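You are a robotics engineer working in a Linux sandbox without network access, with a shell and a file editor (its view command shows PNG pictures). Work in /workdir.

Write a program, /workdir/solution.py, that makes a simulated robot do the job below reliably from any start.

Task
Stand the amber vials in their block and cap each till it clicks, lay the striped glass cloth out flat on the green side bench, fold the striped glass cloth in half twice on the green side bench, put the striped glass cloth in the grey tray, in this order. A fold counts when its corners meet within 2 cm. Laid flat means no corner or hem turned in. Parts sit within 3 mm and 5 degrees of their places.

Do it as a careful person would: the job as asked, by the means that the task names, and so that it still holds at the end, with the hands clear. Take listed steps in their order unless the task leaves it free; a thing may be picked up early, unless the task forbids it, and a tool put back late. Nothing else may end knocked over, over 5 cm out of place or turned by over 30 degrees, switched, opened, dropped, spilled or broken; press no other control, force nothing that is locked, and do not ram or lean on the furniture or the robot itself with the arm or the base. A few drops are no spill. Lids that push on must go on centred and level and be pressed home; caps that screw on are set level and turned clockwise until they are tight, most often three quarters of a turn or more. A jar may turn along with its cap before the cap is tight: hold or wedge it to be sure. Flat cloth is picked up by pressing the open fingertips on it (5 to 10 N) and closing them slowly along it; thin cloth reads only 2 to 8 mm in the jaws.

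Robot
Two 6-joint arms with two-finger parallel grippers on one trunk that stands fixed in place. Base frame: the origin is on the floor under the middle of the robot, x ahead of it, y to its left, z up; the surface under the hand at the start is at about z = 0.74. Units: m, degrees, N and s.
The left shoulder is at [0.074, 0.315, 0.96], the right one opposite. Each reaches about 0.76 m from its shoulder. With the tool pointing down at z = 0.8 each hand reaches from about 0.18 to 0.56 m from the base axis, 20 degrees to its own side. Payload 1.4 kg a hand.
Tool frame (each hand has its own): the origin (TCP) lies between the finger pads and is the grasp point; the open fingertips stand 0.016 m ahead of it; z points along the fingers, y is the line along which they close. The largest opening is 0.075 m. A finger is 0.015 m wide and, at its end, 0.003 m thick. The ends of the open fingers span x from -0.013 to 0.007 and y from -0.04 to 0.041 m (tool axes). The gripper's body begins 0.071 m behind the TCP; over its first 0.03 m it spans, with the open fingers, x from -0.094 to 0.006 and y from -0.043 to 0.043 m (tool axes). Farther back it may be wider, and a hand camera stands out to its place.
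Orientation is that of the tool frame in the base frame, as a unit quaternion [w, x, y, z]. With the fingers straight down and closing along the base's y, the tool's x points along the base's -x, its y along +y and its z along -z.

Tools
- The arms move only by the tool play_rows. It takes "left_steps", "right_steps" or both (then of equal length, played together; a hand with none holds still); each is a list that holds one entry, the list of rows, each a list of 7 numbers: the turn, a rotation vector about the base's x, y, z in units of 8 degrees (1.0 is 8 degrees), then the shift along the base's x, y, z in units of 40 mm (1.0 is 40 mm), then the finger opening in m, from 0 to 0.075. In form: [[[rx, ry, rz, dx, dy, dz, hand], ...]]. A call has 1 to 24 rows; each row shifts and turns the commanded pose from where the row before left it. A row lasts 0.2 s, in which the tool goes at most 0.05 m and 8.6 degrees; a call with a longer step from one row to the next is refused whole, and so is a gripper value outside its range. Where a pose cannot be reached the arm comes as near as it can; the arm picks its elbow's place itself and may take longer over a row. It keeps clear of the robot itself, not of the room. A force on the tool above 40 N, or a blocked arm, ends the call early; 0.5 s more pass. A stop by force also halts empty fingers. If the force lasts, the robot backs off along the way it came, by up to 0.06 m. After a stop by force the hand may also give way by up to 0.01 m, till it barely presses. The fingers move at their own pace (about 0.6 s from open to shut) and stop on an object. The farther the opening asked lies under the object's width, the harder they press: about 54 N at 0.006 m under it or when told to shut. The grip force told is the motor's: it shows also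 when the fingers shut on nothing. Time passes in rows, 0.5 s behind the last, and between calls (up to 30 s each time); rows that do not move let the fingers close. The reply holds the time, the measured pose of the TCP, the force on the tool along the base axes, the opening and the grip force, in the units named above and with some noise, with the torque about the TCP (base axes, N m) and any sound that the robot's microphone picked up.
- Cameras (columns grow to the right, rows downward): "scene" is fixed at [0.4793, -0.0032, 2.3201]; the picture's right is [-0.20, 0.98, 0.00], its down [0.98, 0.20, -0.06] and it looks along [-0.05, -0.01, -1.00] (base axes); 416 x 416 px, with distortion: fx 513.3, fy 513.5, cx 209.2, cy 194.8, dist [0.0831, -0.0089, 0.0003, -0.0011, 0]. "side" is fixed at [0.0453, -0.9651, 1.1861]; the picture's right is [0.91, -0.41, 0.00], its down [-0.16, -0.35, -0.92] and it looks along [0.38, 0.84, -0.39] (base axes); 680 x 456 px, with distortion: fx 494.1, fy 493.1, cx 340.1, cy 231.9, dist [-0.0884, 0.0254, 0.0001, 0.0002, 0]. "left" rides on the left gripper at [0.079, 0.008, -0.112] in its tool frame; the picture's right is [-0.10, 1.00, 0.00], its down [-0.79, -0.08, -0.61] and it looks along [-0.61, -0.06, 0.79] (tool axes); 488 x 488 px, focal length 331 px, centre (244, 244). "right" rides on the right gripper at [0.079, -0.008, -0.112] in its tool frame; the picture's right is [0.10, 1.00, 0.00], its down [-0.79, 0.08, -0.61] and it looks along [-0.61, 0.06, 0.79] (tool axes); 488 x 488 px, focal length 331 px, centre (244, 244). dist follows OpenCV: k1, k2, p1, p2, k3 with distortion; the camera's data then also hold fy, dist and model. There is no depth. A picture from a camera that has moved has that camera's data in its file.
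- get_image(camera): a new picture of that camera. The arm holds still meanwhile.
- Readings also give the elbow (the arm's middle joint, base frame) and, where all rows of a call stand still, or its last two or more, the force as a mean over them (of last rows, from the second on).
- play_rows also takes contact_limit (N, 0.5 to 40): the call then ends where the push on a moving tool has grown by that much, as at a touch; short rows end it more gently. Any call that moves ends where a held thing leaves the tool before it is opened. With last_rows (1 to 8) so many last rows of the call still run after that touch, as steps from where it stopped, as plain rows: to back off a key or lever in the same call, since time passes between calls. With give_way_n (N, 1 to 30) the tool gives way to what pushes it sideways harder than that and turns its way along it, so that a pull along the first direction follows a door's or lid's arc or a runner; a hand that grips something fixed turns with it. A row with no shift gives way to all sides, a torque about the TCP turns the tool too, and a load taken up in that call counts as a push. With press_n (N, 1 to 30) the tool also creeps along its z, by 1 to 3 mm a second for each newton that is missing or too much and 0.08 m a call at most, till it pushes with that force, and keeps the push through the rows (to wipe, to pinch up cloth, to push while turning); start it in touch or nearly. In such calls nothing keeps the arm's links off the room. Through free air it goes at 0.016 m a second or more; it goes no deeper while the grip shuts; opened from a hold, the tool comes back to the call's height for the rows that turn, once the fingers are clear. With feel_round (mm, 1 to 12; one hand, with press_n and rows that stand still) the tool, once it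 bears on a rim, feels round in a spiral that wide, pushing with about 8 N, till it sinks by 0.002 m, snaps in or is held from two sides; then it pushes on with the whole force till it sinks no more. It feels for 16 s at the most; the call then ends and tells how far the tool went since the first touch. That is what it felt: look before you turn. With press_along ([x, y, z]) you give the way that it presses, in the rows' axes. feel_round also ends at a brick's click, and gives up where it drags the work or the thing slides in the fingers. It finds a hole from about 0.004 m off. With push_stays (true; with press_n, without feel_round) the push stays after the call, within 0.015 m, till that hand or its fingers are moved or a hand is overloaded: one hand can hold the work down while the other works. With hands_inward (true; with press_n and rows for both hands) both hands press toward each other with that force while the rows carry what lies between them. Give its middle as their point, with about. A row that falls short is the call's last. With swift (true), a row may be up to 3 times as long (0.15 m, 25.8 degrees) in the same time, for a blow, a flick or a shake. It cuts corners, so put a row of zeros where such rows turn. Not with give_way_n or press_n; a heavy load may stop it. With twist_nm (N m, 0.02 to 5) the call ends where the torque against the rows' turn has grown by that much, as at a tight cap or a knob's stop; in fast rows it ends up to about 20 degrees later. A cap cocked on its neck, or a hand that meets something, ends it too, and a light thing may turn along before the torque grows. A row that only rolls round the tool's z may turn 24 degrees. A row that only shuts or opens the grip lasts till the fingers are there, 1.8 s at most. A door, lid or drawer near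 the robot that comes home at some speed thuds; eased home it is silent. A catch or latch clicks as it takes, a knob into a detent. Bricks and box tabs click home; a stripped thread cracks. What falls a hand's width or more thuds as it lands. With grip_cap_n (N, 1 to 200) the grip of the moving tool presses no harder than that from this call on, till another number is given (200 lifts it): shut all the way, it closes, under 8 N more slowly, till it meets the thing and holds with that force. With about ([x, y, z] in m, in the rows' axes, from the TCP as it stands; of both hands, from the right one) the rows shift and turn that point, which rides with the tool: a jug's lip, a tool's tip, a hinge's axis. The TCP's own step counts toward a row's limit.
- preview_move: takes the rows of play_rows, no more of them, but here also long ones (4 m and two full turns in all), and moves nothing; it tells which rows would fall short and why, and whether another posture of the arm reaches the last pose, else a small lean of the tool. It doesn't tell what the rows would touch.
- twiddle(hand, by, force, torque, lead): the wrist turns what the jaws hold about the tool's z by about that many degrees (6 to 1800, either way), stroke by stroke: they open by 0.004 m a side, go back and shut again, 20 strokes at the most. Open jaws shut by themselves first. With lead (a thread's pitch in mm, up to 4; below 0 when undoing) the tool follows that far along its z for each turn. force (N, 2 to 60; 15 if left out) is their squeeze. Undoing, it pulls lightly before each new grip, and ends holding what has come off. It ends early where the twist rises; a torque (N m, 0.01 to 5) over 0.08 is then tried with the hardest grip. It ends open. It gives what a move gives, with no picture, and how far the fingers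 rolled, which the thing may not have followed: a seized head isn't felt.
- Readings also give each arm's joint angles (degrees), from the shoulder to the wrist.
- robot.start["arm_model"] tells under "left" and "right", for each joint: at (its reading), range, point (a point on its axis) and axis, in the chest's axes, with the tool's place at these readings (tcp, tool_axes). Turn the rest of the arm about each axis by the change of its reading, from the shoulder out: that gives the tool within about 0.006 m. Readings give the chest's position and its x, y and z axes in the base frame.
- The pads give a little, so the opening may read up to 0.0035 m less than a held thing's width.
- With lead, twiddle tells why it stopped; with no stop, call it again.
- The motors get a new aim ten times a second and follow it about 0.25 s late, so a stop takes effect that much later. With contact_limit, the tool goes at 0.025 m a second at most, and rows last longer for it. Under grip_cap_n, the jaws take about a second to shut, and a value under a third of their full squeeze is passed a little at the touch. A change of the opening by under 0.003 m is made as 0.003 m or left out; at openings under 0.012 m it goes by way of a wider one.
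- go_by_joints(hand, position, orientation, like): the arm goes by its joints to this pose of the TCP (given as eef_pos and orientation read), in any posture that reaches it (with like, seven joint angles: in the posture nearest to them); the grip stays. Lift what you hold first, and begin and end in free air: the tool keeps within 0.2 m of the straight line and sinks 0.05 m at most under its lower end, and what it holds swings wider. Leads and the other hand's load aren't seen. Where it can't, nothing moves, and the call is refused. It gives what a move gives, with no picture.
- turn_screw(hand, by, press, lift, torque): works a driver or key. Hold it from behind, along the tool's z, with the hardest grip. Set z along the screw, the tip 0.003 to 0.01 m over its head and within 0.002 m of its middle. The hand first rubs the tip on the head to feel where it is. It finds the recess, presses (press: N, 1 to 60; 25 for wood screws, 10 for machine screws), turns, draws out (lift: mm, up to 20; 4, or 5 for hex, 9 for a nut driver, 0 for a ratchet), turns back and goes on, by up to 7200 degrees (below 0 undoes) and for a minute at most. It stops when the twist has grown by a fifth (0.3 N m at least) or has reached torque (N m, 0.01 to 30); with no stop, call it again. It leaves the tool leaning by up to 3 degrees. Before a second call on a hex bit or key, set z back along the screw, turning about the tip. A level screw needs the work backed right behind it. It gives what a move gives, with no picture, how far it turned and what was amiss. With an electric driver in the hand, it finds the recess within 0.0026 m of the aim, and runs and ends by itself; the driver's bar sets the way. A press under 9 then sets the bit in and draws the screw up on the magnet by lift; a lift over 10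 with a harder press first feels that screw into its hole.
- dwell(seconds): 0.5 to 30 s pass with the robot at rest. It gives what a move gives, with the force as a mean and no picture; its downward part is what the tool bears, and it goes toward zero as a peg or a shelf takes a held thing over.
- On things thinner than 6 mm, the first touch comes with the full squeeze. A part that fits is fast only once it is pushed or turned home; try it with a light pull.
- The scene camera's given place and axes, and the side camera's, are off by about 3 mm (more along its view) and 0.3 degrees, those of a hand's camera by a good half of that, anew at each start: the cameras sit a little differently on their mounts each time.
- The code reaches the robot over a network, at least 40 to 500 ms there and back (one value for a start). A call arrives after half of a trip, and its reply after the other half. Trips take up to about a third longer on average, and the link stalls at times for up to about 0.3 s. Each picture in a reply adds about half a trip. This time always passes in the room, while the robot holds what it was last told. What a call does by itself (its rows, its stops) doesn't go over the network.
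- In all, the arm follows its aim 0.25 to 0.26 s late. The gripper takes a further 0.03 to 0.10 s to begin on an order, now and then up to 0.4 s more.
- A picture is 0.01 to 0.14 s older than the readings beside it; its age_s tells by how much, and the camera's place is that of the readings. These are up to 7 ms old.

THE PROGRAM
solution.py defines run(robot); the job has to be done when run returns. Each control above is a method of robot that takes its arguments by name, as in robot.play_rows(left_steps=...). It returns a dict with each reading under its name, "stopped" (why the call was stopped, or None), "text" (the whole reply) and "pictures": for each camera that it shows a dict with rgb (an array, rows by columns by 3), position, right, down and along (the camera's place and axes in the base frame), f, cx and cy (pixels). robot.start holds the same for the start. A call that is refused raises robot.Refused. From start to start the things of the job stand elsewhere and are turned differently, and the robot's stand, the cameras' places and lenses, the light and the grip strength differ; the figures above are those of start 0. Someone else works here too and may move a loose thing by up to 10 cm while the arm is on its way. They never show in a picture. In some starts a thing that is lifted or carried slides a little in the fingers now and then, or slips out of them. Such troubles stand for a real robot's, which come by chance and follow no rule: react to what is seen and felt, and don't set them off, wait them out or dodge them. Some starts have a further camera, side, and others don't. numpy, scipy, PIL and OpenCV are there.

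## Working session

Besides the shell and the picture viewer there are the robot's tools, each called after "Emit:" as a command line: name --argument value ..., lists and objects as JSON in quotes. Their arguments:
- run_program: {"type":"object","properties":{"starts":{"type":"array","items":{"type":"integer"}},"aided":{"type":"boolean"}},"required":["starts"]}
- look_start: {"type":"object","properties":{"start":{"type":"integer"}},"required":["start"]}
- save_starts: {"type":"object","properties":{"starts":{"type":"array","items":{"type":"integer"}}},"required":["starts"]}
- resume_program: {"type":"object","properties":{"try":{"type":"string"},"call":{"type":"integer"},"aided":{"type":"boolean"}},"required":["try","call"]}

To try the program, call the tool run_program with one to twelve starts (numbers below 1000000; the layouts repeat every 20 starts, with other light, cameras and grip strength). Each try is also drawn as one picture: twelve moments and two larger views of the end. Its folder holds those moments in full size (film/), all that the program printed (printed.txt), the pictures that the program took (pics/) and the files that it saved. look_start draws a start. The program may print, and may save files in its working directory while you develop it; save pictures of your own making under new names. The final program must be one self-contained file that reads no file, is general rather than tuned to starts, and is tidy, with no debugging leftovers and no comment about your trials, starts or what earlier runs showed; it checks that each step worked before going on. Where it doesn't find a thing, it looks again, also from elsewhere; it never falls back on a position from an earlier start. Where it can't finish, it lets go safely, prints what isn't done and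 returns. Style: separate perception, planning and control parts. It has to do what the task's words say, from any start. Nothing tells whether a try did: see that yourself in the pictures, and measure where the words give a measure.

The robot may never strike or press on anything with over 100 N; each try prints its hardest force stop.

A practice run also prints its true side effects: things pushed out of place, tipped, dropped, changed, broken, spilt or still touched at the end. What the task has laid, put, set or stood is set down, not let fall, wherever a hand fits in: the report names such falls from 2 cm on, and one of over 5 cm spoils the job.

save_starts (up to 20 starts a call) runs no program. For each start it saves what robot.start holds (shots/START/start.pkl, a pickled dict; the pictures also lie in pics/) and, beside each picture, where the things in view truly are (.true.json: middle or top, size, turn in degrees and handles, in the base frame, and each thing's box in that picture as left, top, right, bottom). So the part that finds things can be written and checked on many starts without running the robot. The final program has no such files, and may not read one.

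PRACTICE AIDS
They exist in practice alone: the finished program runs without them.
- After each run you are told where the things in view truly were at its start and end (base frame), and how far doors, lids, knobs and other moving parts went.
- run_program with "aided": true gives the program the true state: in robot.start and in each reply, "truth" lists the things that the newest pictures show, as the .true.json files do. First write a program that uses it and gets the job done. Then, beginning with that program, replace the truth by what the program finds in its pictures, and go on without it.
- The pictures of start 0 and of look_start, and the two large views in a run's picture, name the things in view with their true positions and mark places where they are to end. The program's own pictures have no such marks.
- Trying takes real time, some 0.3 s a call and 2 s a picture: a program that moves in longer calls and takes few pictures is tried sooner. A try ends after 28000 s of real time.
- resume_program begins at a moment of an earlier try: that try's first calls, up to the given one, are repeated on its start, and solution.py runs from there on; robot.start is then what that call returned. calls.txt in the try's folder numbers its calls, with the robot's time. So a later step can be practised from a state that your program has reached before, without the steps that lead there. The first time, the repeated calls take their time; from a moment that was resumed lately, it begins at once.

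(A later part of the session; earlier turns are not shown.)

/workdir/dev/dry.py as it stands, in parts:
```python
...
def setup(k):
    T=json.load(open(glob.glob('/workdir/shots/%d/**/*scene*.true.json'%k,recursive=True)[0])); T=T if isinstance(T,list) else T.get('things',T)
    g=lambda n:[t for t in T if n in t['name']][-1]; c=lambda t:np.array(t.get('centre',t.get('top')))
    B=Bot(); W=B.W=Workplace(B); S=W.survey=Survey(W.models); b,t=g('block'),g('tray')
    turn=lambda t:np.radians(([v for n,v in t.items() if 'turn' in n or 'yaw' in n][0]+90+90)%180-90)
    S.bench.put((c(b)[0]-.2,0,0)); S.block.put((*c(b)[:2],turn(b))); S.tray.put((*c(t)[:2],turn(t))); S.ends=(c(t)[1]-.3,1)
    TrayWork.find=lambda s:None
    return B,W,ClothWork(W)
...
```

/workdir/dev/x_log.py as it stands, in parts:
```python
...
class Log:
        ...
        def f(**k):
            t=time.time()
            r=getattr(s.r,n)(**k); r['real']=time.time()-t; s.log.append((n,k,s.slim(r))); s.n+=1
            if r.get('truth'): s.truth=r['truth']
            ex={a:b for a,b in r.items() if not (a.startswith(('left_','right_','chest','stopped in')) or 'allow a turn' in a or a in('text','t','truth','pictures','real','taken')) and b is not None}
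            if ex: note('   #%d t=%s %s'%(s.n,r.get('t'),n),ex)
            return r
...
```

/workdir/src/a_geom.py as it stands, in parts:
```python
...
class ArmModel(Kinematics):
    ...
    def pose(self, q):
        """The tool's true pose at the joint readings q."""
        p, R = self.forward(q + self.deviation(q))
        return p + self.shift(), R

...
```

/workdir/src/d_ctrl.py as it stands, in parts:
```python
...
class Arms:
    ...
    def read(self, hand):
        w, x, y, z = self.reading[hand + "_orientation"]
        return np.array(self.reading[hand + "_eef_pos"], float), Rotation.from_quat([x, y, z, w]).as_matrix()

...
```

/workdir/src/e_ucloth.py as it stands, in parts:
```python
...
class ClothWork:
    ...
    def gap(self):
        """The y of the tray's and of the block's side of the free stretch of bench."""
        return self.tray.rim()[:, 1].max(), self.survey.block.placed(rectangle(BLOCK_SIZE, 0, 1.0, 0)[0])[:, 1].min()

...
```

View /workdir/start0/pics/000_side.png

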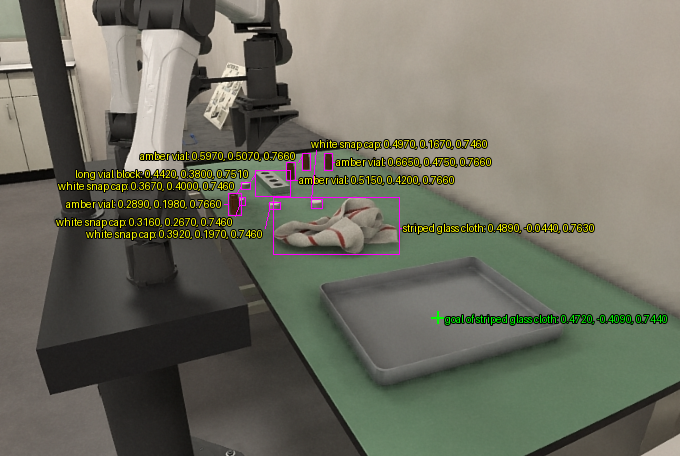

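```bash
cd /workdir && cat dev/looks.py dev/t_look.py dev/t_pair.py dev/dry.py dev/pic.py dev/rp.py; ls runs | tail -40; nproc; free -g
```

```text
# collects all 'look' states of a run: views, survey, truth -> dev/looks_RUN.pkl
exec(open('/workdir/dev/rp.py').read())
import re
def collect(run):
    out=[]
    for d in sorted(glob.glob('/workdir/runs/%s_start*'%run)):
        W,R=replayed(d); s=int(d.split('start')[-1]); last=0
        for l in open(d+'/note.txt'):
            m=re.match(r'tray \[(.*)\]',l)
            if m: W.survey.tray.pose=np.array(m.group(1).split(),float)
            m=re.match(r'T look # (\d+) .*?(\[\[.*\]\]) (\S+)',l)
            if not m: continue
            n=int(m.group(1)); C=np.array(json.loads(m.group(2)))/1e3
            if C[:,2].min()<.5: break
            ns=[]; k=n
            while R.L[k][0]=='get_image' or R.L[k-1][0]=='get_image' or (R.L[k-2][0]=='get_image' and len(ns)<4):
                if R.L[k][0]=='get_image' and R.L[k][1]['camera'] in HANDS: ns.append(k)
                k-=1
            out.append(dict(s=s,n=n,C=C,open=float(m.group(3)),ns=ns[::-1][-6:],tray=W.survey.tray.pose.copy(),d=d))
    return out
_cache={}
def state(e):
    if e['d'] not in _cache: _cache[e['d']]=replayed(e['d'])
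    W,R=_cache[e['d']]; W.survey.tray.pose=e['tray']
    return W,[R.view(k,W.models) for k in e['ns']]
def mosaic(views,plan,z=.742):
    ws=[];ims=[]
    for v in views:
        px=plan.pixels(v,z).astype(np.float32); ins=cv2.remap(cv2.distanceTransform(np.pad(v.clear,1).astype(np.uint8),cv2.DIST_L2,3)[1:-1,1:-1],px,None,cv2.INTER_LINEAR)
        h=v.position[2]-z; sp=np.sum((plan.xy-v.position[:2])**2,-1); ws.append((np.clip(ins/15-.07,0,1)**2*h**6/(h*h+sp)**5)**4+1e-20); ims.append(cv2.remap(v.rgb[:,:,::-1].copy(),px,None,cv2.INTER_CUBIC))
    ws=np.array(ws); return ((ws[...,None]*np.array(ims)).sum(0)/ws.sum(0)[...,None]).astype(np.uint8)
if __name__=='__main__':
    E=collect(sys.argv[1]); pickle.dump(E,open('/workdir/dev/looks_%s.pkl'%sys.argv[1],'wb'))
    print([(i,e['s'],e['n'],e['open'],len(e['ns'])) for i,e in enumerate(E)])
__name__='x'; exec(open('/workdir/dev/looks.py').read())
E=pickle.load(open('/workdir/dev/looks_%s.pkl'%sys.argv[1],'rb')); ims=[]; half=float(sys.argv[2])
for i in map(int,sys.argv[3:]):
    e=E[i]; W,V=state(e); c=(e['C'].max(0)+e['C'].min(0))/2; plan=Plan(c[:2]-(half*.85,half),c[:2]+(half*.85,half),half/190); im=mosaic(V,plan)
    for k,p in enumerate(e['C']): cv2.circle(im,tuple(plan.index(p)[::-1].astype(int).tolist()),6,(0,255,255) if k in(1,2) else (255,0,255),1)
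    cv2.putText(im,'%d: %d:%d %.2f'%(i,e['s'],e['n'],e['open']),(4,14),0,.45,(0,255,255),1); ims.append(im[:322,:380])
cv2.imwrite('/workdir/dev/m0.png',grid(ims,4))
exec(open('/workdir/dev/rp.py').read())
from scipy.spatial import cKDTree
W,R=replayed('/workdir/runs/018_start18'); M=W.models
def body(h,pose,op):
    m=M[h]; p,R=pose; P=m.chain(m.solve(p,R)[0])[0]; w=p+R@m.wrist_in_tool
    caps=np.vstack([np.linspace(a,b,12) for a,b in ((P[1],P[2]),(P[2],P[3]),(P[3],w),(w,p-.166*R[:,2]))])
    c=p+hand_cloud(m,op)@R.T
    return np.vstack([caps,c]),np.r_[np.full(len(caps),.038),np.zeros(len(c))]
def gap(poses,op):
    (a,ra),(b,rb)=[body(h,poses[h],op) for h in HANDS]
    d=np.linalg.norm(a[:,None]-b[None],axis=2)-ra[:,None]-rb[None]; i,j=np.unravel_index(d.argmin(),d.shape)
    return int(d.min()*1e3),('c' if ra[i] else 'h')+('c' if rb[j] else 'h')
def tl(R): return int(np.degrees(np.arccos(-R[2,2])))
if __name__=='__main__':
  for name,xn,s,op in (('f1',.345,.29,.05),('f1',.345,.26,.05),('f2',.35,.205,.07),('f2',.37,.205,.07),('f2',.35,.19,.07)):
    for y in (0,.06,.12):
      out=[]
      for phi in (0,20,40):
        for tn in (20,35):
            tipn=vec(xn,y-s/2*np.sin(np.radians(phi)),.76); tipf=tipn+s*direction(phi)
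            F=pinch_pose(M['left'],tipf,phi); Rn=tool_axes(phi,tn); N=(tipn-Rn@TIP,Rn)
            out.append('%d/%d:%s'%(phi,tn,'-' if F is None or M['right'].margin(*N)<2 else '%d%s t%d'%(*gap({'left':F,'right':N},op),tl(F[1]))))
      print(name,xn,s,y,'  '.join(out))
# kinematic dry run of the cloth primitives with a painted cloth
exec(open('/workdir/dev/rp.py').read())
import json,traceback
def truth(*a): pass
def show(*a): pass
CAL=pickle.load(open('/workdir/runs/016_start4/cal.pkl','rb'))
class Bot:
    class Refused(Exception): pass
    def __init__(s):
        s.start=CAL['start']; s.r=dict(s.start); s.r['t']=0; s.M={h:ArmModel(s.start,h) for h in HANDS}; s.poly=None; s.W=None; s.bad=[]; s.taut=.55
    def play_rows(s,**k):
        r=s.r=dict(s.r,stopped=None,text='')
        for h in HANDS:
            if h+'_steps' not in k: continue
            w,x,y,z=r[h+'_orientation']; Rm=Rotation.from_quat([x,y,z,w]).as_matrix(); p=np.array(r[h+'_eef_pos'])
            for row in k[h+'_steps'][0]:
                p=p+np.array(row[3:6])*.04; Rm=rot(np.radians(np.array(row[:3])*8))@Rm
                if s.M[h].solve(p,Rm)[1]<-.3: s.bad.append((h,np.round(p,2).tolist(),round(s.M[h].solve(p,Rm)[1],1)))
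            x,y,z,w=Rotation.from_matrix(Rm).as_quat(); r[h+'_orientation']=[w,x,y,z]; r[h+'_eef_pos']=p; r[h+'_opening']=max(row[6],.004)
        r['t']+=.2*len(next(v for n,v in k.items() if 'steps' in n)[0])+.8
        return r
    def go_by_joints(s,**k): return s.r
    def get_image(s,camera):
        A=s.W.arms; m=A.model[camera]; p,Rm=A.read(camera); ax=Rm@m.seat[1]
        pic=dict(rgb=np.full((488,488,3),(110,150,118),np.uint8),position=p+Rm@m.seat[0],right=ax[:,0],down=ax[:,1],along=ax[:,2],f=331,cx=244,cy=244)
        v=HandView(pic,m,.075); (c,sx,sy)=s.poly
        P=v.on_plane(np.stack(np.meshgrid(np.arange(488),np.arange(488)),-1),.742)-c; ins=(abs(P[...,0])<sx/2)&(abs(P[...,1])<sy/2)
        pic['rgb'][ins]=(200,190,180); pic['rgb'][ins&((P[...,0]+sx/2)%.056<.009)]=(160,50,45)
        return dict(s.r,pictures={camera:pic})
def setup(k):
    T=json.load(open(glob.glob('/workdir/shots/%d/**/*scene*.true.json'%k,recursive=True)[0])); T=T if isinstance(T,list) else T.get('things',T)
    g=lambda n:[t for t in T if n in t['name']][-1]; c=lambda t:np.array(t.get('centre',t.get('top')))
    B=Bot(); W=B.W=Workplace(B); S=W.survey=Survey(W.models); b,t=g('block'),g('tray')
    turn=lambda t:np.radians(([v for n,v in t.items() if 'turn' in n or 'yaw' in n][0]+90+90)%180-90)
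    S.bench.put((c(b)[0]-.2,0,0)); S.block.put((*c(b)[:2],turn(b))); S.tray.put((*c(t)[:2],turn(t))); S.ends=(c(t)[1]-.3,1)
    TrayWork.find=lambda s:None
    return B,W,ClothWork(W)
def attempt(B,name,f):
    B.bad=[]; t=B.r['t']
    try: f(); res=''
    except Trouble as e: res='TROUBLE %s'%e
    except Exception: res=traceback.format_exc()[-600:]
    return '%s %ds %s %s'%(name,B.r['t']-t,res,B.bad[:1] or '')
if __name__=='__main__':
  for k in [int(a) for a in sys.argv[1:]]:
    B,W,C=setup(k); out=[]
    def lookq(c,sx,sy): B.poly=(c,sx,sy); return Quad(C.look()[0])
    st=C.stretch
    def stretch(centre,apart,most,outward): w=.55 if most>.55 else .43; st(centre,w-.02,w-.03,outward); return w
    C.stretch=stretch
    out.append(attempt(B,'tray',lambda:C.tray.clear(C.gap()[1]-CLOTH_LENGTH-.075)))
    out.append(attempt(B,'untangle',lambda:C.untangle(lookq(C.spot(.15),.18,.2).seen)))
    for n in (True,False): out.append(attempt(B,'relay',lambda:C.relay(lookq(C.spot(.168),.336,.474),n)))
    out.append(attempt(B,'f1',lambda:C.fold_lengthwise(lookq(C.spot(.168),.336,.474))))
    out.append(attempt(B,'f2',lambda:C.fold_across(lookq(at_height((.43,C.middle()),.74),.168,.474))))
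    y=C.tips.place(C.nearer_hand(at_height((.43,C.middle()),.74)))[1]
    out.append(attempt(B,'stow',lambda:(lambda q:(C.tray.put_back(),C.stow(q)))(lookq(vec(.44,y,.74),.237,.168))))
    print(k,'mid %.2f'%C.middle(),'|'.join(out),flush=True)
# pic.py RUN cols size start:n[:cam] ... -> dev/m0.png (last picture at or before logged call n), true corners marked
exec(open('/workdir/dev/lib.py').read())
run,cols,size=sys.argv[1],int(sys.argv[2]),int(sys.argv[3]); ims=[]; cache={}
for a in sys.argv[4:]:
    s,n,*cam=a.split(':')
    if s not in cache: cache[s]=loadpics('/workdir/runs/%s_start%s'%(run,s))
    i,c,p,last,t=[x for x in cache[s][1] if x[0]<=int(n) and (not cam or x[1]==cam[0])][-1]
    im=p['rgb'][:,:,::-1].copy(); k=size/max(im.shape[:2]); im=cv2.resize(im,None,fx=k,fy=k,interpolation=cv2.INTER_AREA)
    cv2.putText(im,'%s:%d %s'%(s,i,c),(4,14),0,.45,(0,255,255),1); ims.append(im)
cv2.imwrite('/workdir/dev/m0.png',grid(ims,cols))
# replay helpers: W,R = replayed(rundir) gives a calibrated Workplace; R.view(n) gives the picture of call n
exec(open('/workdir/dev/lib.py').read())
for _f in sorted(glob.glob('/workdir/src/[a-e]_*.py')): exec(compile(open(_f).read(),_f,'exec'))
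import time
QUIET=[True]
def note(*a):
    if not QUIET[0]: print(*a)
def dbg(*a,**k): pass
def truth_near(p): return ''
class Fake:
    class Refused(Exception): pass
    def __init__(s,d):
        s.d=d; s.L,P=loadpics(d); s.n=0; s.last={}; s.truths={}
        for i,c,p,last,t in P: s.L[i][2]['pictures'][c]=p; s.last[i]=last; s.truths[i]=t
        s.start=s.L[0][2]
    def __getattr__(s,name):
        def f(**k):
            if name=='go_by_joints' and s.L[s.n+1][0]!=name: return s.L[s.n][2]
            s.n+=1; assert s.L[s.n][0]==name,(s.n,name,s.L[s.n][0]); return s.L[s.n][2]
        return f
    def view(s,n,models,**o):
        (c,p),=s.L[n][2]['pictures'].items()
        return HandView(p,models[c],s.last[n][c+'_opening'],**o) if c in HANDS else View(p)
    def views(s,models,cams=HANDS,first=1,**o):
        for n in range(first,len(s.L)):
            if s.L[n][0]=='get_image' and s.L[n][1]['camera'] in cams: yield n,s.view(n,models,**o)
def replayed(d,fresh=False):
    R=Fake(d); f=d+'/W.pkl'
    W=Workplace(R)
    if os.path.exists(f) and not fresh:
        W.arms.robot=None; st=pickle.load(open(f,'rb')); W.__dict__.update(st); W.arms.robot=R
    else:
        W.calibrate(); W.arms.robot=None; pickle.dump(W.__dict__,open(f,'wb')); W.arms.robot=R
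    return W,R
def dots(im,px,col,r=1):
    for q in px: cv2.circle(im,tuple(int(round(a)) for a in np.clip(q,-99,1999)),r,col,-1)
013_start107
013_start108
013_start109
013_start110
013_start111
013_start113
013_start118
013_start119
014_start100
014_start102
014_start103
014_start105
014_start109
014_start110
014_start111
014_start112
014_start113
014_start114
014_start115
014_start117
015_start100
016_start24
016_start4
016_start44
016_start64
017_start44
018_start18
018_start21
018_start29
018_start38
018_start49
018_start50
018_start58
018_start64
018_start69
018_start78
018_start85
018_start9
019_start18
019_start9
2
               total        used        free      shared  buff/cache   available
Mem:               3           0           3           0           0           3
Swap:              0           0           0
```

```bash
cd /workdir && python3 dev/t_look.py 018 .3 0 7 1 23 20 37 48 50 14 22 31 35 46 5 28 6 && python3 -c "
import pickle
E=pickle.load(open('dev/looks_018.pkl','rb'))
print([(i,e['s'],e['n'],e['open']) for i,e in enumerate(E)])"
```

```text
[(0, 18, 46, 0.27), (1, 18, 160, 0.91), (2, 18, 175, 0.93), (3, 18, 203, 0.9), (4, 18, 221, 0.92), (5, 18, 247, 0.5), (6, 18, 273, 0.25), (7, 21, 45, 0.23), (8, 21, 76, 0.22), (9, 21, 151, 0.2), (10, 21, 216, 0.18), (11, 21, 304, 0.31), (12, 21, 362, 0.22), (13, 29, 35, 0.25), (14, 29, 114, 0.37), (15, 29, 198, 0.32), (16, 29, 211, 0.32), (17, 29, 270, 0.24), (18, 29, 327, 0.24), (19, 38, 46, 0.27), (20, 38, 110, 0.45), (21, 49, 35, 0.25), (22, 49, 125, 0.73), (23, 49, 220, 0.92), (24, 49, 235, 0.93), (25, 49, 258, 0.94), (26, 49, 275, 0.92), (27, 49, 291, 0.92), (28, 49, 317, 0.5), (29, 49, 345, 0.27), (30, 50, 46, 0.25), (31, 50, 136, 0.83), (32, 50, 152, 0.83), (33, 50, 172, 0.29), (34, 50, 255, 0.17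), (35, 50, 341, 0.49), (36, 58, 45, 0.27), (37, 58, 110, 0.46), (38, 64, 35, 0.25), (39, 64, 124, 0.22), (40, 64, 188, 0.24), (41, 64, 274, 0.22), (42, 69, 35, 0.25), (43, 69, 64, 0.28), (44, 69, 154, 0.22), (45, 69, 186, 0.16), (46, 69, 276, 0.67), (47, 78, 45, 0.27), (48, 78, 106, 0.43), (49, 78, 164, 0.23), (50, 78, 283, 0.47), (51, 85, 47, 0.28), (52, 85, 102, 0.18), (53, 85, 134, 0.29), (54, 85, 227, 0.24), (55, 85, 323, 0.2), (56, 85, 353, 0.24), (57, 9, 35, 0.25), (58, 9, 133, 0.23), (59, 9, 171, 0.22), (60, 9, 268, 0.2), (61, 9, 297, 0.26)]
```

View /workdir/dev/m0.png

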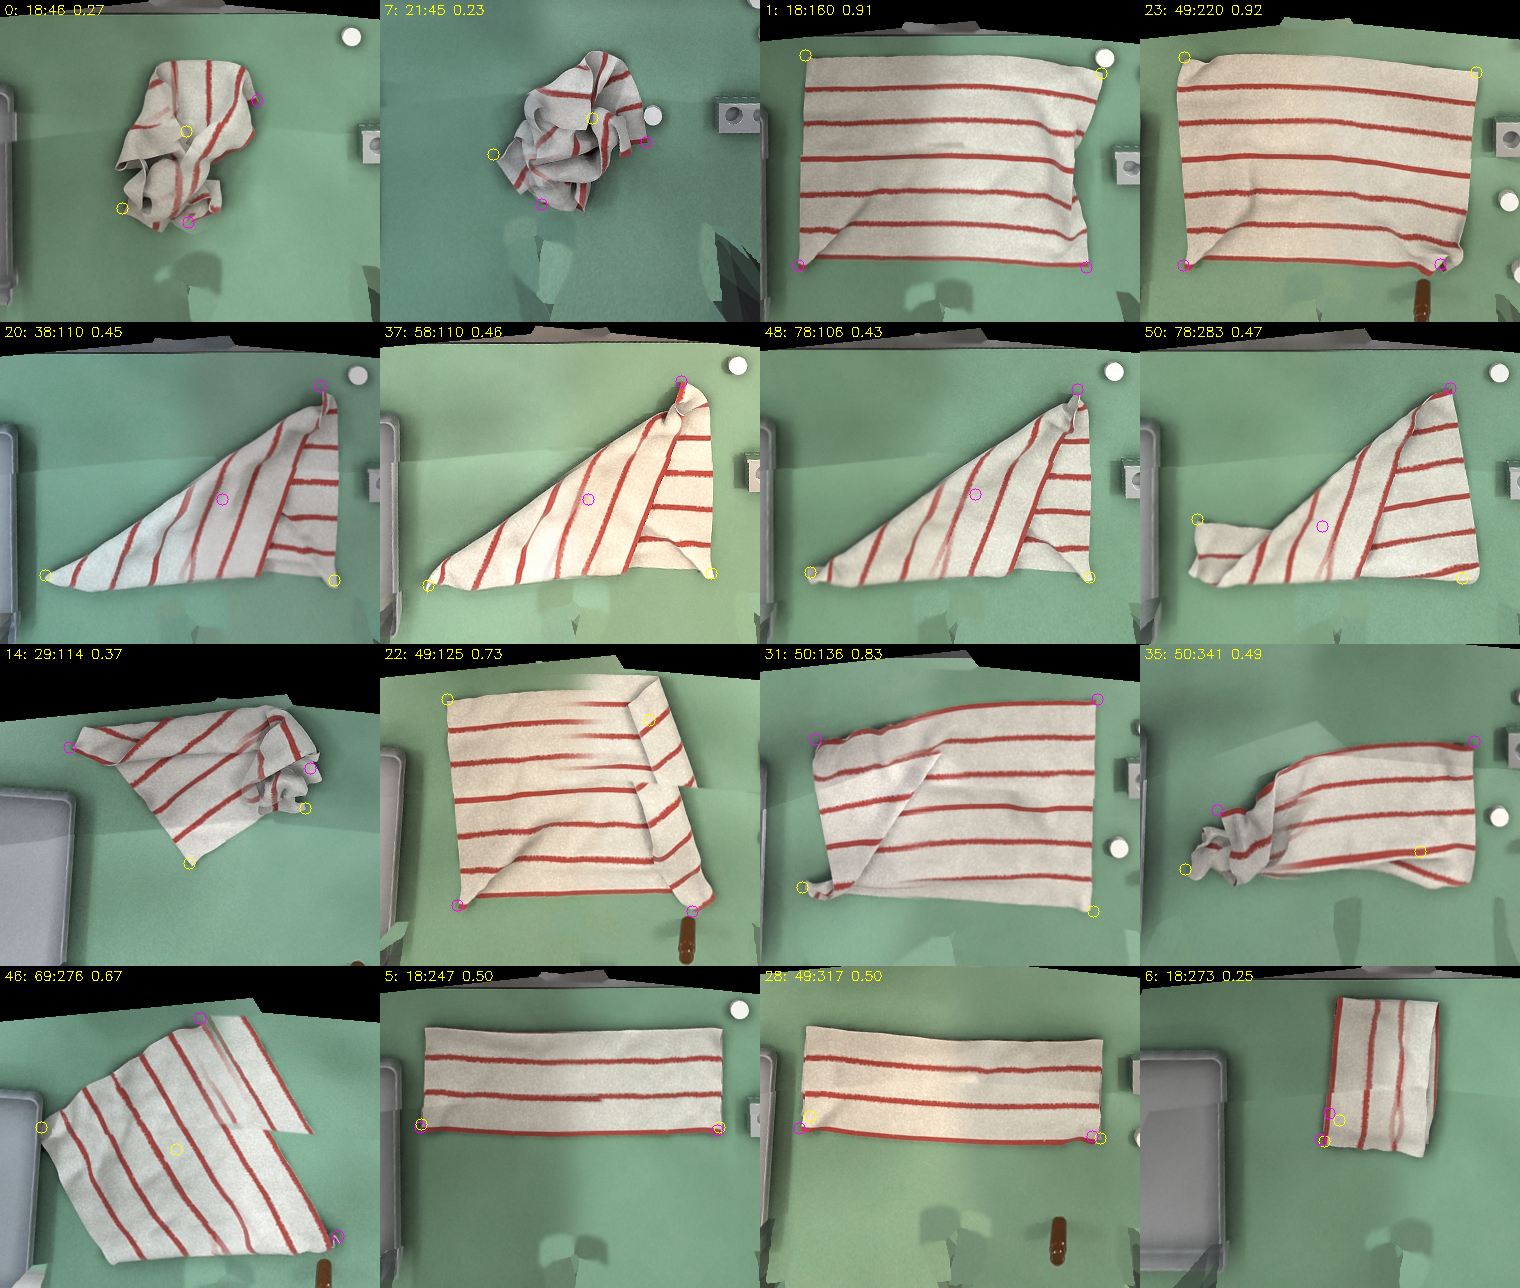

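```bash
cd /workdir && cat dev/e10.py; ls runs/016_start4 runs/016_start44 | head -60; cat > dev/t_lay2.py <<'E'
exec(open('/workdir/dev/dry.py').read().split("if __name__")[0])
B,W,C=setup(0); print(np.degrees(W.models['left'].limits))
for k in range(20):
    try: B,W,C=setup(k)
    except Exception as e: print(k,e); continue
    S=W.survey; print(k,'near %.3f'%S.bench.pose[0],'block',np.round(S.block.pose,2),'tray',np.round(S.tray.pose,2),'gap',np.round(C.gap(),2))
E
python3 dev/t_lay2.py; grep -h survey runs/01[48]_*/note.txt | sed 's/.*\] \([0-9.]*\) (/\1 (/' | head -30
```

```text
exec(open('/workdir/dev/x_cloth.py').read())
def go(R):
    x=X(R); F=x.F; A=x.A; M=x.M
    c=x.corners('start'); m=np.array(R.thing('cloth')[0]['centre'])
    p=at_height(c[3]+.025*unit(at_height(m-c[3],0)),.74)
    F.pinch({'left':vec(*p,M['left'].radial(p))}); x.tail('left'); c=x.corners('tail',['side'])
    i=int(np.argmin(c[:,1])); p=at_height(c[i]+.025*unit(at_height(F.tip('left')-c[i],0)),.74)
    F.pinch({'right':vec(*p,M['right'].radial(p))}); x.corners('diag')
    z0={'left':0,'right':0}
    F.carry(x.both(x.xn+.2,1.05,.42,hd=z0)); w=x.stretch(x.xn+.2,1.05,.42,.58); x.corners('stretched',['side'])
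    F.carry(x.both(x.xn+.33,1.03,w),x.both(x.xn+.02,.80,w)); 
    F.carry({'right':vec(x.xn+.02,x.yc-.22,.76,0)}); F.release('right'); x.home('right'); c=x.corners('triangle')
    a=int(np.argmin([norm(q-F.tip('left')) for q in c])); b=3-a; p=inward(c,b)
    F.pinch({'right':vec(*p,M['right'].radial(p))})
    F.carry(x.both(x.xn+.18,1.1,.33,hd=z0)); w=x.stretch(x.xn+.18,1.1,.33,.48); x.corners('stretched',['side'])
    F.carry(x.both(x.xn+.0,1.08,w),x.both(x.xn+.0,1.04,w),x.both(x.xn+.33,.765,w)); F.release(*HANDS); c=x.overview('pass1')
    hd={0:(0,0),1:(-90,90),2:(-45,45),3:(45,-45)}[VAR%4]; d=.02; wide=.03 if VAR>=4 else .04
    ids=sorted([(a+2)%4,(b+2)%4],key=lambda i:-c[i,1]); P={h:vec(*inward(c,i,d),t) for h,i,t in zip(('left','right'),ids,hd)}
    F.pinch(P,wide); x.corners('pinched',HANDS); w=norm(P['left'][:2]-P['right'][:2])
    F.carry(x.both(x.xn+.18,1.08,w-.05)); w=x.stretch(x.xn+.18,1.08,w-.05,.48)
    F.carry(x.both(x.xn+.38,1.07,w)); x.corners('hang',['side'])
    F.carry(x.both(x.xn+.38,1.045,w),x.both(x.xn+.10,.80,w),x.both(x.xn+.02,.752,w)); x.corners('laid',HANDS); F.release(*HANDS); c=x.overview('pass2')
    P={h:vec(*inward(c,i,d),t) for h,i,t in zip(('left','right'),ids,hd)}
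    F.pinch(P,wide)
    F.carry(x.both(x.xn+.18,1.08,w),x.both(x.xn+.0,1.08,w)); x.corners('hang',['side'])
    F.carry(x.both(x.xn+.0,1.045,w),x.both(x.xn+.185,.885,w)); c=x.corners('half',['side','left'])
    low=sorted(set(range(4))-set(ids),key=lambda i:-c[i,1])
    T={h:vec(*(at_height(c[i],.755)+(.02,-k*(abs(c[low[0],1]-c[low[1],1])-w)/2,0)),F.heading[h]) for h,i,k in zip(('left','right'),low,(1,-1))}
    F.carry({h:t+(.07,0,.06,0) for h,t in T.items()},T,speed=.1); x.corners('met',HANDS); F.release(*HANDS); c=x.overview('fold1')
    p=at_height(c.mean(0)+(.08,0,0),.74); h='left' if p[1]>0 else 'right'; k=1 if h=='left' else -1
    x.home(); F.pinch({h:vec(*p,0)}); F.carry({h:vec(*p[:2],1.02,0)}); x.corners('mid',['side',h])
    F.carry({h:vec(p[0],p[1]-k*.1,1.0,0)},{h:vec(p[0],p[1]-k*.1,.975,0)},{h:vec(p[0],p[1]+k*.09,.80,0)},{h:vec(p[0],p[1]+k*.17,.755,0)}); x.corners('laid',[h]); F.release(h); x.overview('fold2')
runs/016_start4:
W.pkl
cal.pkl
calls.txt
film
film.png
log.pkl
note.txt
o083_pass1.png
o112_pass2.png
o138_fold1.png
o160_fold2.png
pics
printed.txt
solution.py

runs/016_start44:
W.pkl
cal.pkl
calls.txt
film
film.png
log.pkl
note.txt
o090_pass1.png
o120_pass2.png
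o146_fold1.png
o168_fold2.png
pics
printed.txt
solution.py
[[-148.  173.]
 [ -88.  118.]
 [   2.  175.]
 [ -88.   88.]
 [   2.  178.]
 [-118.  118.]]
0 near 0.242 block [0.44 0.38 0.  ] tray [ 0.47 -0.41 -0.07] gap [-0.27  0.29]
1 near 0.242 block [0.44 0.38 0.  ] tray [ 0.5  -0.39  0.17] gap [-0.24  0.29]
2 near 0.192 block [0.39 0.38 0.  ] tray [ 0.46 -0.31 -0.3 ] gap [-0.14  0.29]
3 near 0.242 block [0.44 0.18 0.  ] tray [ 0.48 -0.54  0.33] gap [-0.37  0.09]
4 near 0.242 block [0.44 0.33 0.  ] tray [ 0.43 -0.48 -0.02] gap [-0.35  0.24]
5 near 0.142 block [0.34 0.28 0.  ] tray [ 0.39 -0.41 -0.26] gap [-0.25  0.19]
6 near 0.292 block [0.49 0.28 0.  ] tray [ 0.51 -0.41  0.45] gap [-0.23  0.19]
7 near 0.192 block [0.39 0.23 0.  ] tray [ 0.43 -0.51  0.28] gap [-0.35  0.14]
8 near 0.192 block [0.39 0.53 0.  ] tray [ 0.46 -0.15  0.  ] gap [-0.02  0.44]
9 near 0.192 block [0.39 0.23 0.  ] tray [ 0.5  -0.55 -0.07] gap [-0.41  0.14]
10 near 0.192 block [0.39 0.63 0.  ] tray [ 0.52 -0.15 -0.45] gap [0.03 0.54]
11 near 0.242 block [0.44 0.28 0.  ] tray [ 0.46 -0.44 -0.37] gap [-0.27  0.19]
12 near 0.192 block [0.39 0.33 0.  ] tray [ 0.49 -0.38 -0.05] gap [-0.25  0.24]
13 near 0.292 block [0.49 0.13 0.  ] tray [ 0.62 -0.61 -0.37] gap [-0.43  0.04]
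14 near 0.192 block [0.39 0.38 0.  ] tray [ 0.5  -0.33  0.12] gap [-0.19  0.29]
15 near 0.242 block [0.44 0.38 0.  ] tray [ 0.46 -0.41 -0.42] gap [-0.24  0.29]
16 near 0.242 block [0.44 0.48 0.  ] tray [ 0.53 -0.2  -0.1 ] gap [-0.06  0.39]
17 near 0.242 block [0.44 0.48 0.  ] tray [ 0.53 -0.26 -0.31] gap [-0.1   0.39]
18 near 0.292 block [0.49 0.38 0.  ] tray [ 0.56 -0.3   0.  ] gap [-0.17  0.29]
19 near 0.242 block [0.44 0.38 0.  ] tray [ 0.56 -0.4   0.16] gap [-0.26  0.29]
survey [0.93 1.   0.99 0.95 0.97 0.98 0.9  0.98 0.92 1.  ] [0.4408 0.38   0.0005] [ 0.471  -0.4072 -0.0645] 0.24107658257041573 [-0.72  0.71]
survey [0.95 0.98 0.97 0.92 1.   0.88 0.9  0.98 0.9  0.93] [ 0.3921  0.3803 -0.0008] [ 0.4603 -0.3091 -0.2994] 0.19199616523595883 [-0.69  0.71]
survey [0.94 0.92 0.94 0.88 0.97 0.96 0.94 1.   0.94 1.  ] [0.441  0.1806 0.0053] [ 0.4745 -0.5341  0.3375] 0.24103824983260955 [-0.89  0.54]
survey [0.94 0.86 0.96 1.   0.99 0.9  0.99 0.87 0.95 0.79] [ 0.3415  0.2817 -0.0226] [ 0.3942 -0.4084 -0.2565] 0.14716668604953176 [-0.86  0.61]
survey [0.94 0.98 0.97 0.92 0.97 0.97 0.9  0.92 0.93 0.97] [ 0.3912  0.231  -0.003 ] [ 0.5063 -0.5444 -0.0713] 0.19229801176221176 [-0.84  0.56]
survey [0.97 0.87 0.99 1.   0.99 0.99 0.96 0.98 0.99 1.  ] [ 0.3924  0.6291 -0.0002] [ 0.52   -0.1507 -0.446 ] 0.19113689454674423 [-0.45  0.96]
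survey [0.94 0.98 0.98 1.   1.   0.98 0.91 0.93 0.95 0.97] [0.4402 0.2814 0.0032] [ 0.4604 -0.4426 -0.3687] 0.24049469085432623 [-0.79  0.65]
survey [0.96 1.   0.98 0.84 1.   0.94 0.93 0.81 0.98 0.95] [0.3905 0.3305 0.0009] [ 0.4916 -0.3768 -0.0424] 0.19045420033323232 [-0.75  0.66]
survey [0.93 1.   0.96 0.77 0.99 0.95 0.98 1.   0.96 0.97] [0.4905 0.1295 0.0027] [ 0.622  -0.6046 -0.3695] 0.2901439730833245 [-0.97  0.46]
survey [0.94 0.98 0.99 0.89 0.99 0.98 0.91 1.   0.93 0.98] [ 0.3911  0.3809 -0.0001] [ 0.4938 -0.3288  0.1239] 0.19047710918868097 [-0.72  0.71]
survey [0.94 0.98 1.   0.95 1.   1.   0.9  0.92 0.93 0.97] [0.4404 0.3802 0.0008] [ 0.4633 -0.4131 -0.4187] 0.24048233979851286 [-0.71  0.71]
survey [0.93 0.95 0.98 0.98 0.99 0.99 0.92 0.98 0.97 0.96] [0.442  0.4795 0.0004] [ 0.5275 -0.2661 -0.3101] 0.24193242815228158 [-0.61  0.81]
survey [0.97 0.98 0.99 0.98 1.   1.   0.95 0.98 0.97 0.98] [0.4908 0.3804 0.0029] [ 0.5576 -0.2967 -0.0006] 0.29061358682533905 [-0.69  0.75]
survey [0.98 0.98 0.99 0.85 1.   0.98 0.96 0.95 0.99 0.97] [0.4413 0.3805 0.0005] [ 0.4953 -0.3907  0.183 ] 0.24139027214721664 [-0.73  0.71]
survey [0.94 0.96 0.96 0.87 0.99 0.97 0.92 0.96 0.94 0.93] [ 0.3926  0.2315 -0.0014] [ 0.5068 -0.5429 -0.0691] 0.1926870270011514 [-0.84  0.58]
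survey [0.95 1.   0.98 0.69 0.99 1.   0.94 0.98 0.94 0.98] [0.491  0.3796 0.0016] [ 0.5584 -0.2978 -0.0014] 0.29093145666875214 [-0.7   0.74]
survey [0.94 0.93 0.97 0.78 0.98 0.93 0.94 0.87 0.95 0.93] [ 0.391   0.231  -0.0028] [ 0.5056 -0.5442 -0.0714] 0.19145700234625695 [-0.86  0.56]
survey [0.96 0.95 0.82 1.   0.99 0.97 0.91 0.97 0.96 0.97] [0.3921 0.6271 0.001 ] [ 0.5194 -0.1502 -0.4472] 0.19121901348286674 [-0.48  0.96]
survey [0.93 0.98 0.98 0.97 0.96 1.   0.88 0.98 0.93 1.  ] [0.491  0.3802 0.001 ] [ 0.5579 -0.2975 -0.0016] 0.2907882628473735 [-0.69  0.74]
survey [0.95 0.96 0.99 0.9  1.   0.98 0.91 0.88 0.94 0.92] [0.4404 0.3299 0.0015] [ 0.4285 -0.4762 -0.0131] 0.24043760524823285 [-0.77  0.66]
survey [0.97 0.95 0.97 0.87 1.   0.95 0.96 0.92 0.93 0.97] [ 0.3916  0.2308 -0.0016] [ 0.5064 -0.5442 -0.071 ] 0.1921434601969974 [-0.85  0.56]
survey [0.94 0.95 1.   0.72 1.   1.   0.9  1.   0.94 1.  ] [0.4909 0.3797 0.0026] [ 0.5583 -0.2979 -0.0009] 0.2907765738348039 [-0.69  0.74]
survey [0.95 0.98 0.99 0.97 1.   0.89 0.91 0.98 0.96 1.  ] [ 0.3418  0.2824 -0.0255] [ 0.3957 -0.4069 -0.2546] 0.14892356210591268 [-0.79  0.61]
survey [0.94 0.95 0.96 0.86 1.   0.95 0.95 0.94 0.94 0.99] [ 0.3914  0.2309 -0.002 ] [ 0.5063 -0.5444 -0.0708] 0.19202431326306596 [-0.86  0.56]
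```

```bash
cd /workdir && cat src/b_survey.py | sed -n 1,140p
```

```text
# =====================================================================================================
# Perception: the bench, the block and the tray, and the arms' calibration on them
# =====================================================================================================

BENCH_DEPTH = 0.60
BLOCK_SIZE, BLOCK_TOP, HOLE_PITCH, HOLE_RADIUS = (0.0525, 0.1724), BENCH_Z + 0.022, 0.0418, 0.0128
TRAY_SIZE, TRAY_FOOT, TRAY_TOP = (0.320, 0.250), (0.3127, 0.2447), BENCH_Z + 0.030
WHOLE_BENCH = Plan((0.05, -1.0), (1.0, 1.1), 0.004)


def circle(radius, count=32):
    normals = np.array([direction(a) for a in np.arange(count) * 360.0 / count])
    return radius * normals, normals


def rectangle(size, z, step, trim):
    """Points along the sides of a rectangle, short of its corners, with their outward normals."""
    points, normals = [], []
    for angle in (0, 90, 180, 270):
        out, half = direction(angle), size[1 - angle // 90 % 2] / 2 - trim
        for along in np.linspace(-half, half, int(2 * half / step) + 2):
            points.append(out * size[angle // 90 % 2] / 2 + direction(angle + 90) * along + z * UP)
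            normals.append(out)
    return np.array(points), np.array(normals)


class Landmark:
    """A thing of known outline that lies on the bench at pose (x, y, yaw in radians).

    Its rise is how much higher than that it lay in the last picture that it was fitted to."""

    def __init__(self, parts, spread):
        """Each part: points, normals, whether it is a hole, and its side (1 or -1: seen only from outside or inside)."""
        self.points, self.normals = (np.vstack([part[i] for part in parts]) for i in (0, 1))
        self.holes, self.sides = (np.concatenate([np.full(len(part[0]), part[i]) for part in parts]) for i in (2, 3))
        self.pose, self.expected, self.spread, self.rise = None, None, vec(*spread), 0.0

    def put(self, pose):
        self.pose, self.expected = vec(*pose), vec(*pose)

    def placed(self, points, pose=None):
        x, y, yaw, rise = (*self.pose, self.rise) if pose is None else pose
        return np.asarray(points, float) @ rot([0, 0, yaw]).T + (x, y, rise)

    def covers(self, points, size, margin):
        local = (np.asarray(points, float)[..., :2] - self.pose[:2]) @ rot([0, 0, self.pose[2]])[:2, :2]
        return np.all(np.abs(local) < np.array(size) / 2 + margin, axis=-1)

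    def outline(self, view):
        """Numbers, points and normals of the part of the outline that faces this camera."""
        points, normals = self.placed(self.points), self.normals @ rot([0, 0, self.pose[2]]).T
        offsets = points - view.position
        near = (offsets @ view.axes[:, 2] > 0.05) & (np.linalg.norm(offsets, axis=1) < view.range)
        shown = np.nonzero(near & (self.sides * np.sum(offsets * normals, axis=1) <= 0))[0]
        return shown, points[shown], normals[shown]

    def sight(self, view, reach):
        shown, points, normals = self.outline(view)
        pixels, across, found = trace_edges(view, view.green, points, normals, reach)
        holes = self.holes[shown]
        pixels[holes], _, found[holes] = trace_edges(view, [view.light], points[holes], normals[holes], reach)
        return self.points[shown[found]], pixels[found], across[found]

    def misfit(self, view, sighting, pose=None):
        points, pixels, across = sighting
        return np.sum((view.project(self.placed(points, pose)) - pixels) * across, axis=1)

    def agreement(self, view):
        """What share of the outline in view lies on an edge."""
        shown = np.sum(sample(view.clear, view.project(self.outline(view)[1])) > 0.99)
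        return np.sum(np.abs(self.misfit(view, self.sight(view, 2))) < 1.2) / max(shown, 30)

    def follow(self, view, reaches=(6, 3, 2), rise=1e-5):
        """Fits the pose to this one picture, and the rise within about the given one. Tells how well they then agree."""
        for reach in reaches:
            sighting, before, spread = self.sight(view, reach), vec(*self.pose, 0), vec(0.01, 0.01, 0.01, rise)
            fit = least_squares(lambda pose: np.r_[self.misfit(view, sighting, pose), (pose - before) / spread],
                                vec(*self.pose, self.rise), loss="soft_l1", f_scale=0.5, x_scale=0.001).x
            self.pose, self.rise = fit[:3], fit[3]
        return self.agreement(view)


def make_bench():
    along = np.arange(-1.1, 1.1, 0.02)[:, None] * vec(0, 1, 0) + BENCH_Z * UP
    return Landmark([(along + vec(x, 0, 0), np.tile(vec(way, 0, 0), (len(along), 1)), False, 0)
                     for x, way in ((0.0, 1), (BENCH_DEPTH, -1))], (0.015, 0.001, 0.0005))


def hole_centres():
    return np.array([vec(0, (i - 1.5) * HOLE_PITCH, BLOCK_TOP) for i in range(4)])


def make_block():
    rim, normals = circle(HOLE_RADIUS, 16)
    return Landmark([(*rectangle(BLOCK_SIZE, BLOCK_TOP, 0.006, 0.004), False, 0)]
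                    + [(rim + centre, normals, True, 0) for centre in hole_centres()], (0.012, 0.012, 0.1))


def make_tray():
    return Landmark([(*rectangle(TRAY_SIZE, TRAY_TOP, 0.012, 0.025), False, -1),
                     (*rectangle(TRAY_FOOT, BENCH_Z, 0.012, 0.025), False, 1)], (0.012, 0.012, 0.1))


def find_bench_edge(view):
    """x of the bench's near edge: the place where a strip as deep as the bench is greenest."""
    profile = np.nansum(greenness(view, WHOLE_BENCH.pixels(view, BENCH_Z)) > 0.5, axis=1).astype(float)
    depth = int(round(BENCH_DEPTH / WHOLE_BENCH.cell))
    strips = np.convolve(np.minimum(profile, 60), np.ones(depth), "valid")
    return WHOLE_BENCH.point((np.argmax(strips) - 0.5, 0))[0] if strips.max() > 40 * depth else None


def find_bench_ends(views, near):
    """The lowest and the highest y at which the pictures show the bench."""
    plan = Plan((near + 0.05, -1.2), (near + BENCH_DEPTH - 0.05, 1.3), 0.01)
    bare = np.any([greenness(view, plan.pixels(view, BENCH_Z)) > 0.6 for view in views], axis=0)
    return plan.xy[0, np.nonzero(largest(ndimage.binary_opening(bare, iterations=3)).any(axis=0))[0][[0, -1]], 1]


def find_box(view, size, z, yaws):
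    """Best match, as (score, pose), for a rectangle of this size that is not green and has bare bench round it."""
    plan, pixels = WHOLE_BENCH, WHOLE_BENCH.pixels(view, z)
    level = greenness(view, pixels)
    lit = np.clip((sample(view.light, pixels) - view.bench_light + 1.0) / 0.5, 0, 1)
    bare = np.nan_to_num(np.clip(2 * level - 0.9, -0.5, 0.5)).astype(np.float32)
    solid = np.where(bare < 0, -bare * lit * (sample(view.red, pixels) < 0.3), -bare).astype(np.float32)
    reach = int(0.7 * np.hypot(*size) / plan.cell)
    offsets = np.stack(np.mgrid[-reach:reach + 1, -reach:reach + 1], axis=-1) * plan.cell
    best = (0.0, None)
    for yaw in np.radians(yaws):
        beyond = (np.abs(offsets @ rot([0, 0, yaw])[:2, :2]) - np.array(size) / 2).max(axis=-1)
        inside, ring = beyond < 0, (beyond > 0.002) & (beyond < 0.14 * max(size))
        score = sum(cv2.filter2D(image, -1, (kernel / kernel.sum()).astype(np.float32), borderType=cv2.BORDER_CONSTANT)
                    for image, kernel in ((solid, inside), (bare, ring)))
        peak = np.unravel_index(score.argmax(), score.shape)
        if score[peak] > best[0]:
            best = (float(score[peak]), vec(*plan.point(peak)[:2], yaw))
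    return best
```

```bash
cd /workdir && python3 dev/t_look.py 018 .27 1 2 3 4 24 25 26 27 && python3 - <<'E'
import cv2,numpy as np
a=cv2.imread('dev/m0.png'); ims=[cv2.resize(cv2.imread('runs/016_start%d/%s'%(s,[f for f in __import__('os').listdir('runs/016_start%d'%s) if 'pass2' in f and f[0]=='o'][0])),(380,290)) for s in (4,24,44,64)]
cv2.imwrite('dev/m0.png',np.vstack([a,np.hstack(ims)[:,:a.shape[1]]]))
E
grep -h "pass2" runs/016_*/note.txt; grep -h "TROUBLE\|^Q" runs/018_start18/note.txt runs/018_start49/note.txt
```

```text
pass2 # 112 t 178.8 [[582, -348, 749], [252, -316, 741], [271, 125, 749], [600, 120, 751]] 0.97 top 0.757 [0.0745, 0.0748]
pass2 # 120 t 163.7 [[588, -328, 741], [261, -317, 741], [270, 147, 750], [551, 124, 741]] 0.94 top 0.771 [0.0749, 0.0749]
pass2 # 121 t 161.6 [[627, -316, 741], [301, -344, 742], [268, 118, 741], [593, 144, 753]] 0.98 top 0.754 [0.075, 0.075]
Q 0.26 [142. 244. 150. 222.] [145. 130. 119. 113.] 30 31 False False 4
Q 0.92 [459. 332. 454. 311.] [99. 99. 61. 90.] 18 31 True False 4
TROUBLE the fingers did not catch the cloth
Q 0.94 [476. 326. 470. 341.] [24. 90. 81. 90.] 8 31 True False 4
Q 0.91 [441. 323. 478. 302.] [93. 90. 87. 93.] 10 10 True False 4
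TROUBLE the fingers did not catch the cloth
Q 0.93 [458. 330. 464. 318.] [96. 96. 54. 84.] 6 16 True True 4
Q 0.49 [466. 162. 472. 164.] [96. 93. 84. 93.] 8 5 False False 4
Q 0.26 [160. 231. 158. 244.] [96. 96. 93. 93.] 14 5 False False 4
Q 0.25 [113. 264. 165. 187.] [155. 137.  99. 103.] 50 34 False False 4
Q 0.78 [332. 328. 402. 365.] [116.  99.  54.  97.] 19 18 False False 4
Q 0.93 [461. 328. 432. 304.] [ 96. 100.  58. 112.] 20 12 True False 4
TROUBLE the fingers did not catch the cloth
Q 0.95 [463. 330. 456. 301.] [ 77.  90.  80. 116.] 24 8 True False 4
Q 0.96 [460. 320. 470. 320.] [ 68. 110.  80.  96.] 12 10 True True 4
TROUBLE the fingers did not catch the cloth
Q 0.94 [471. 280. 469. 332.] [ 84. 113.  81.  96.] 12 7 True False 4
TROUBLE the fingers did not catch the cloth
Q 0.94 [466. 303. 450. 344.] [ 90. 106.  48.  90.] 13 17 True False 4
Q 0.49 [467. 164. 465. 163.] [ 90.  90.  87. 100.] 10 12 False False 4
Q 0.26 [162. 232. 169. 235.] [ 90. 103. 103.  99.] 16 4 False False 4Traceback (most recent call last):
  File "<stdin>", line 2, in <module>
IndexError: list index out of range
```

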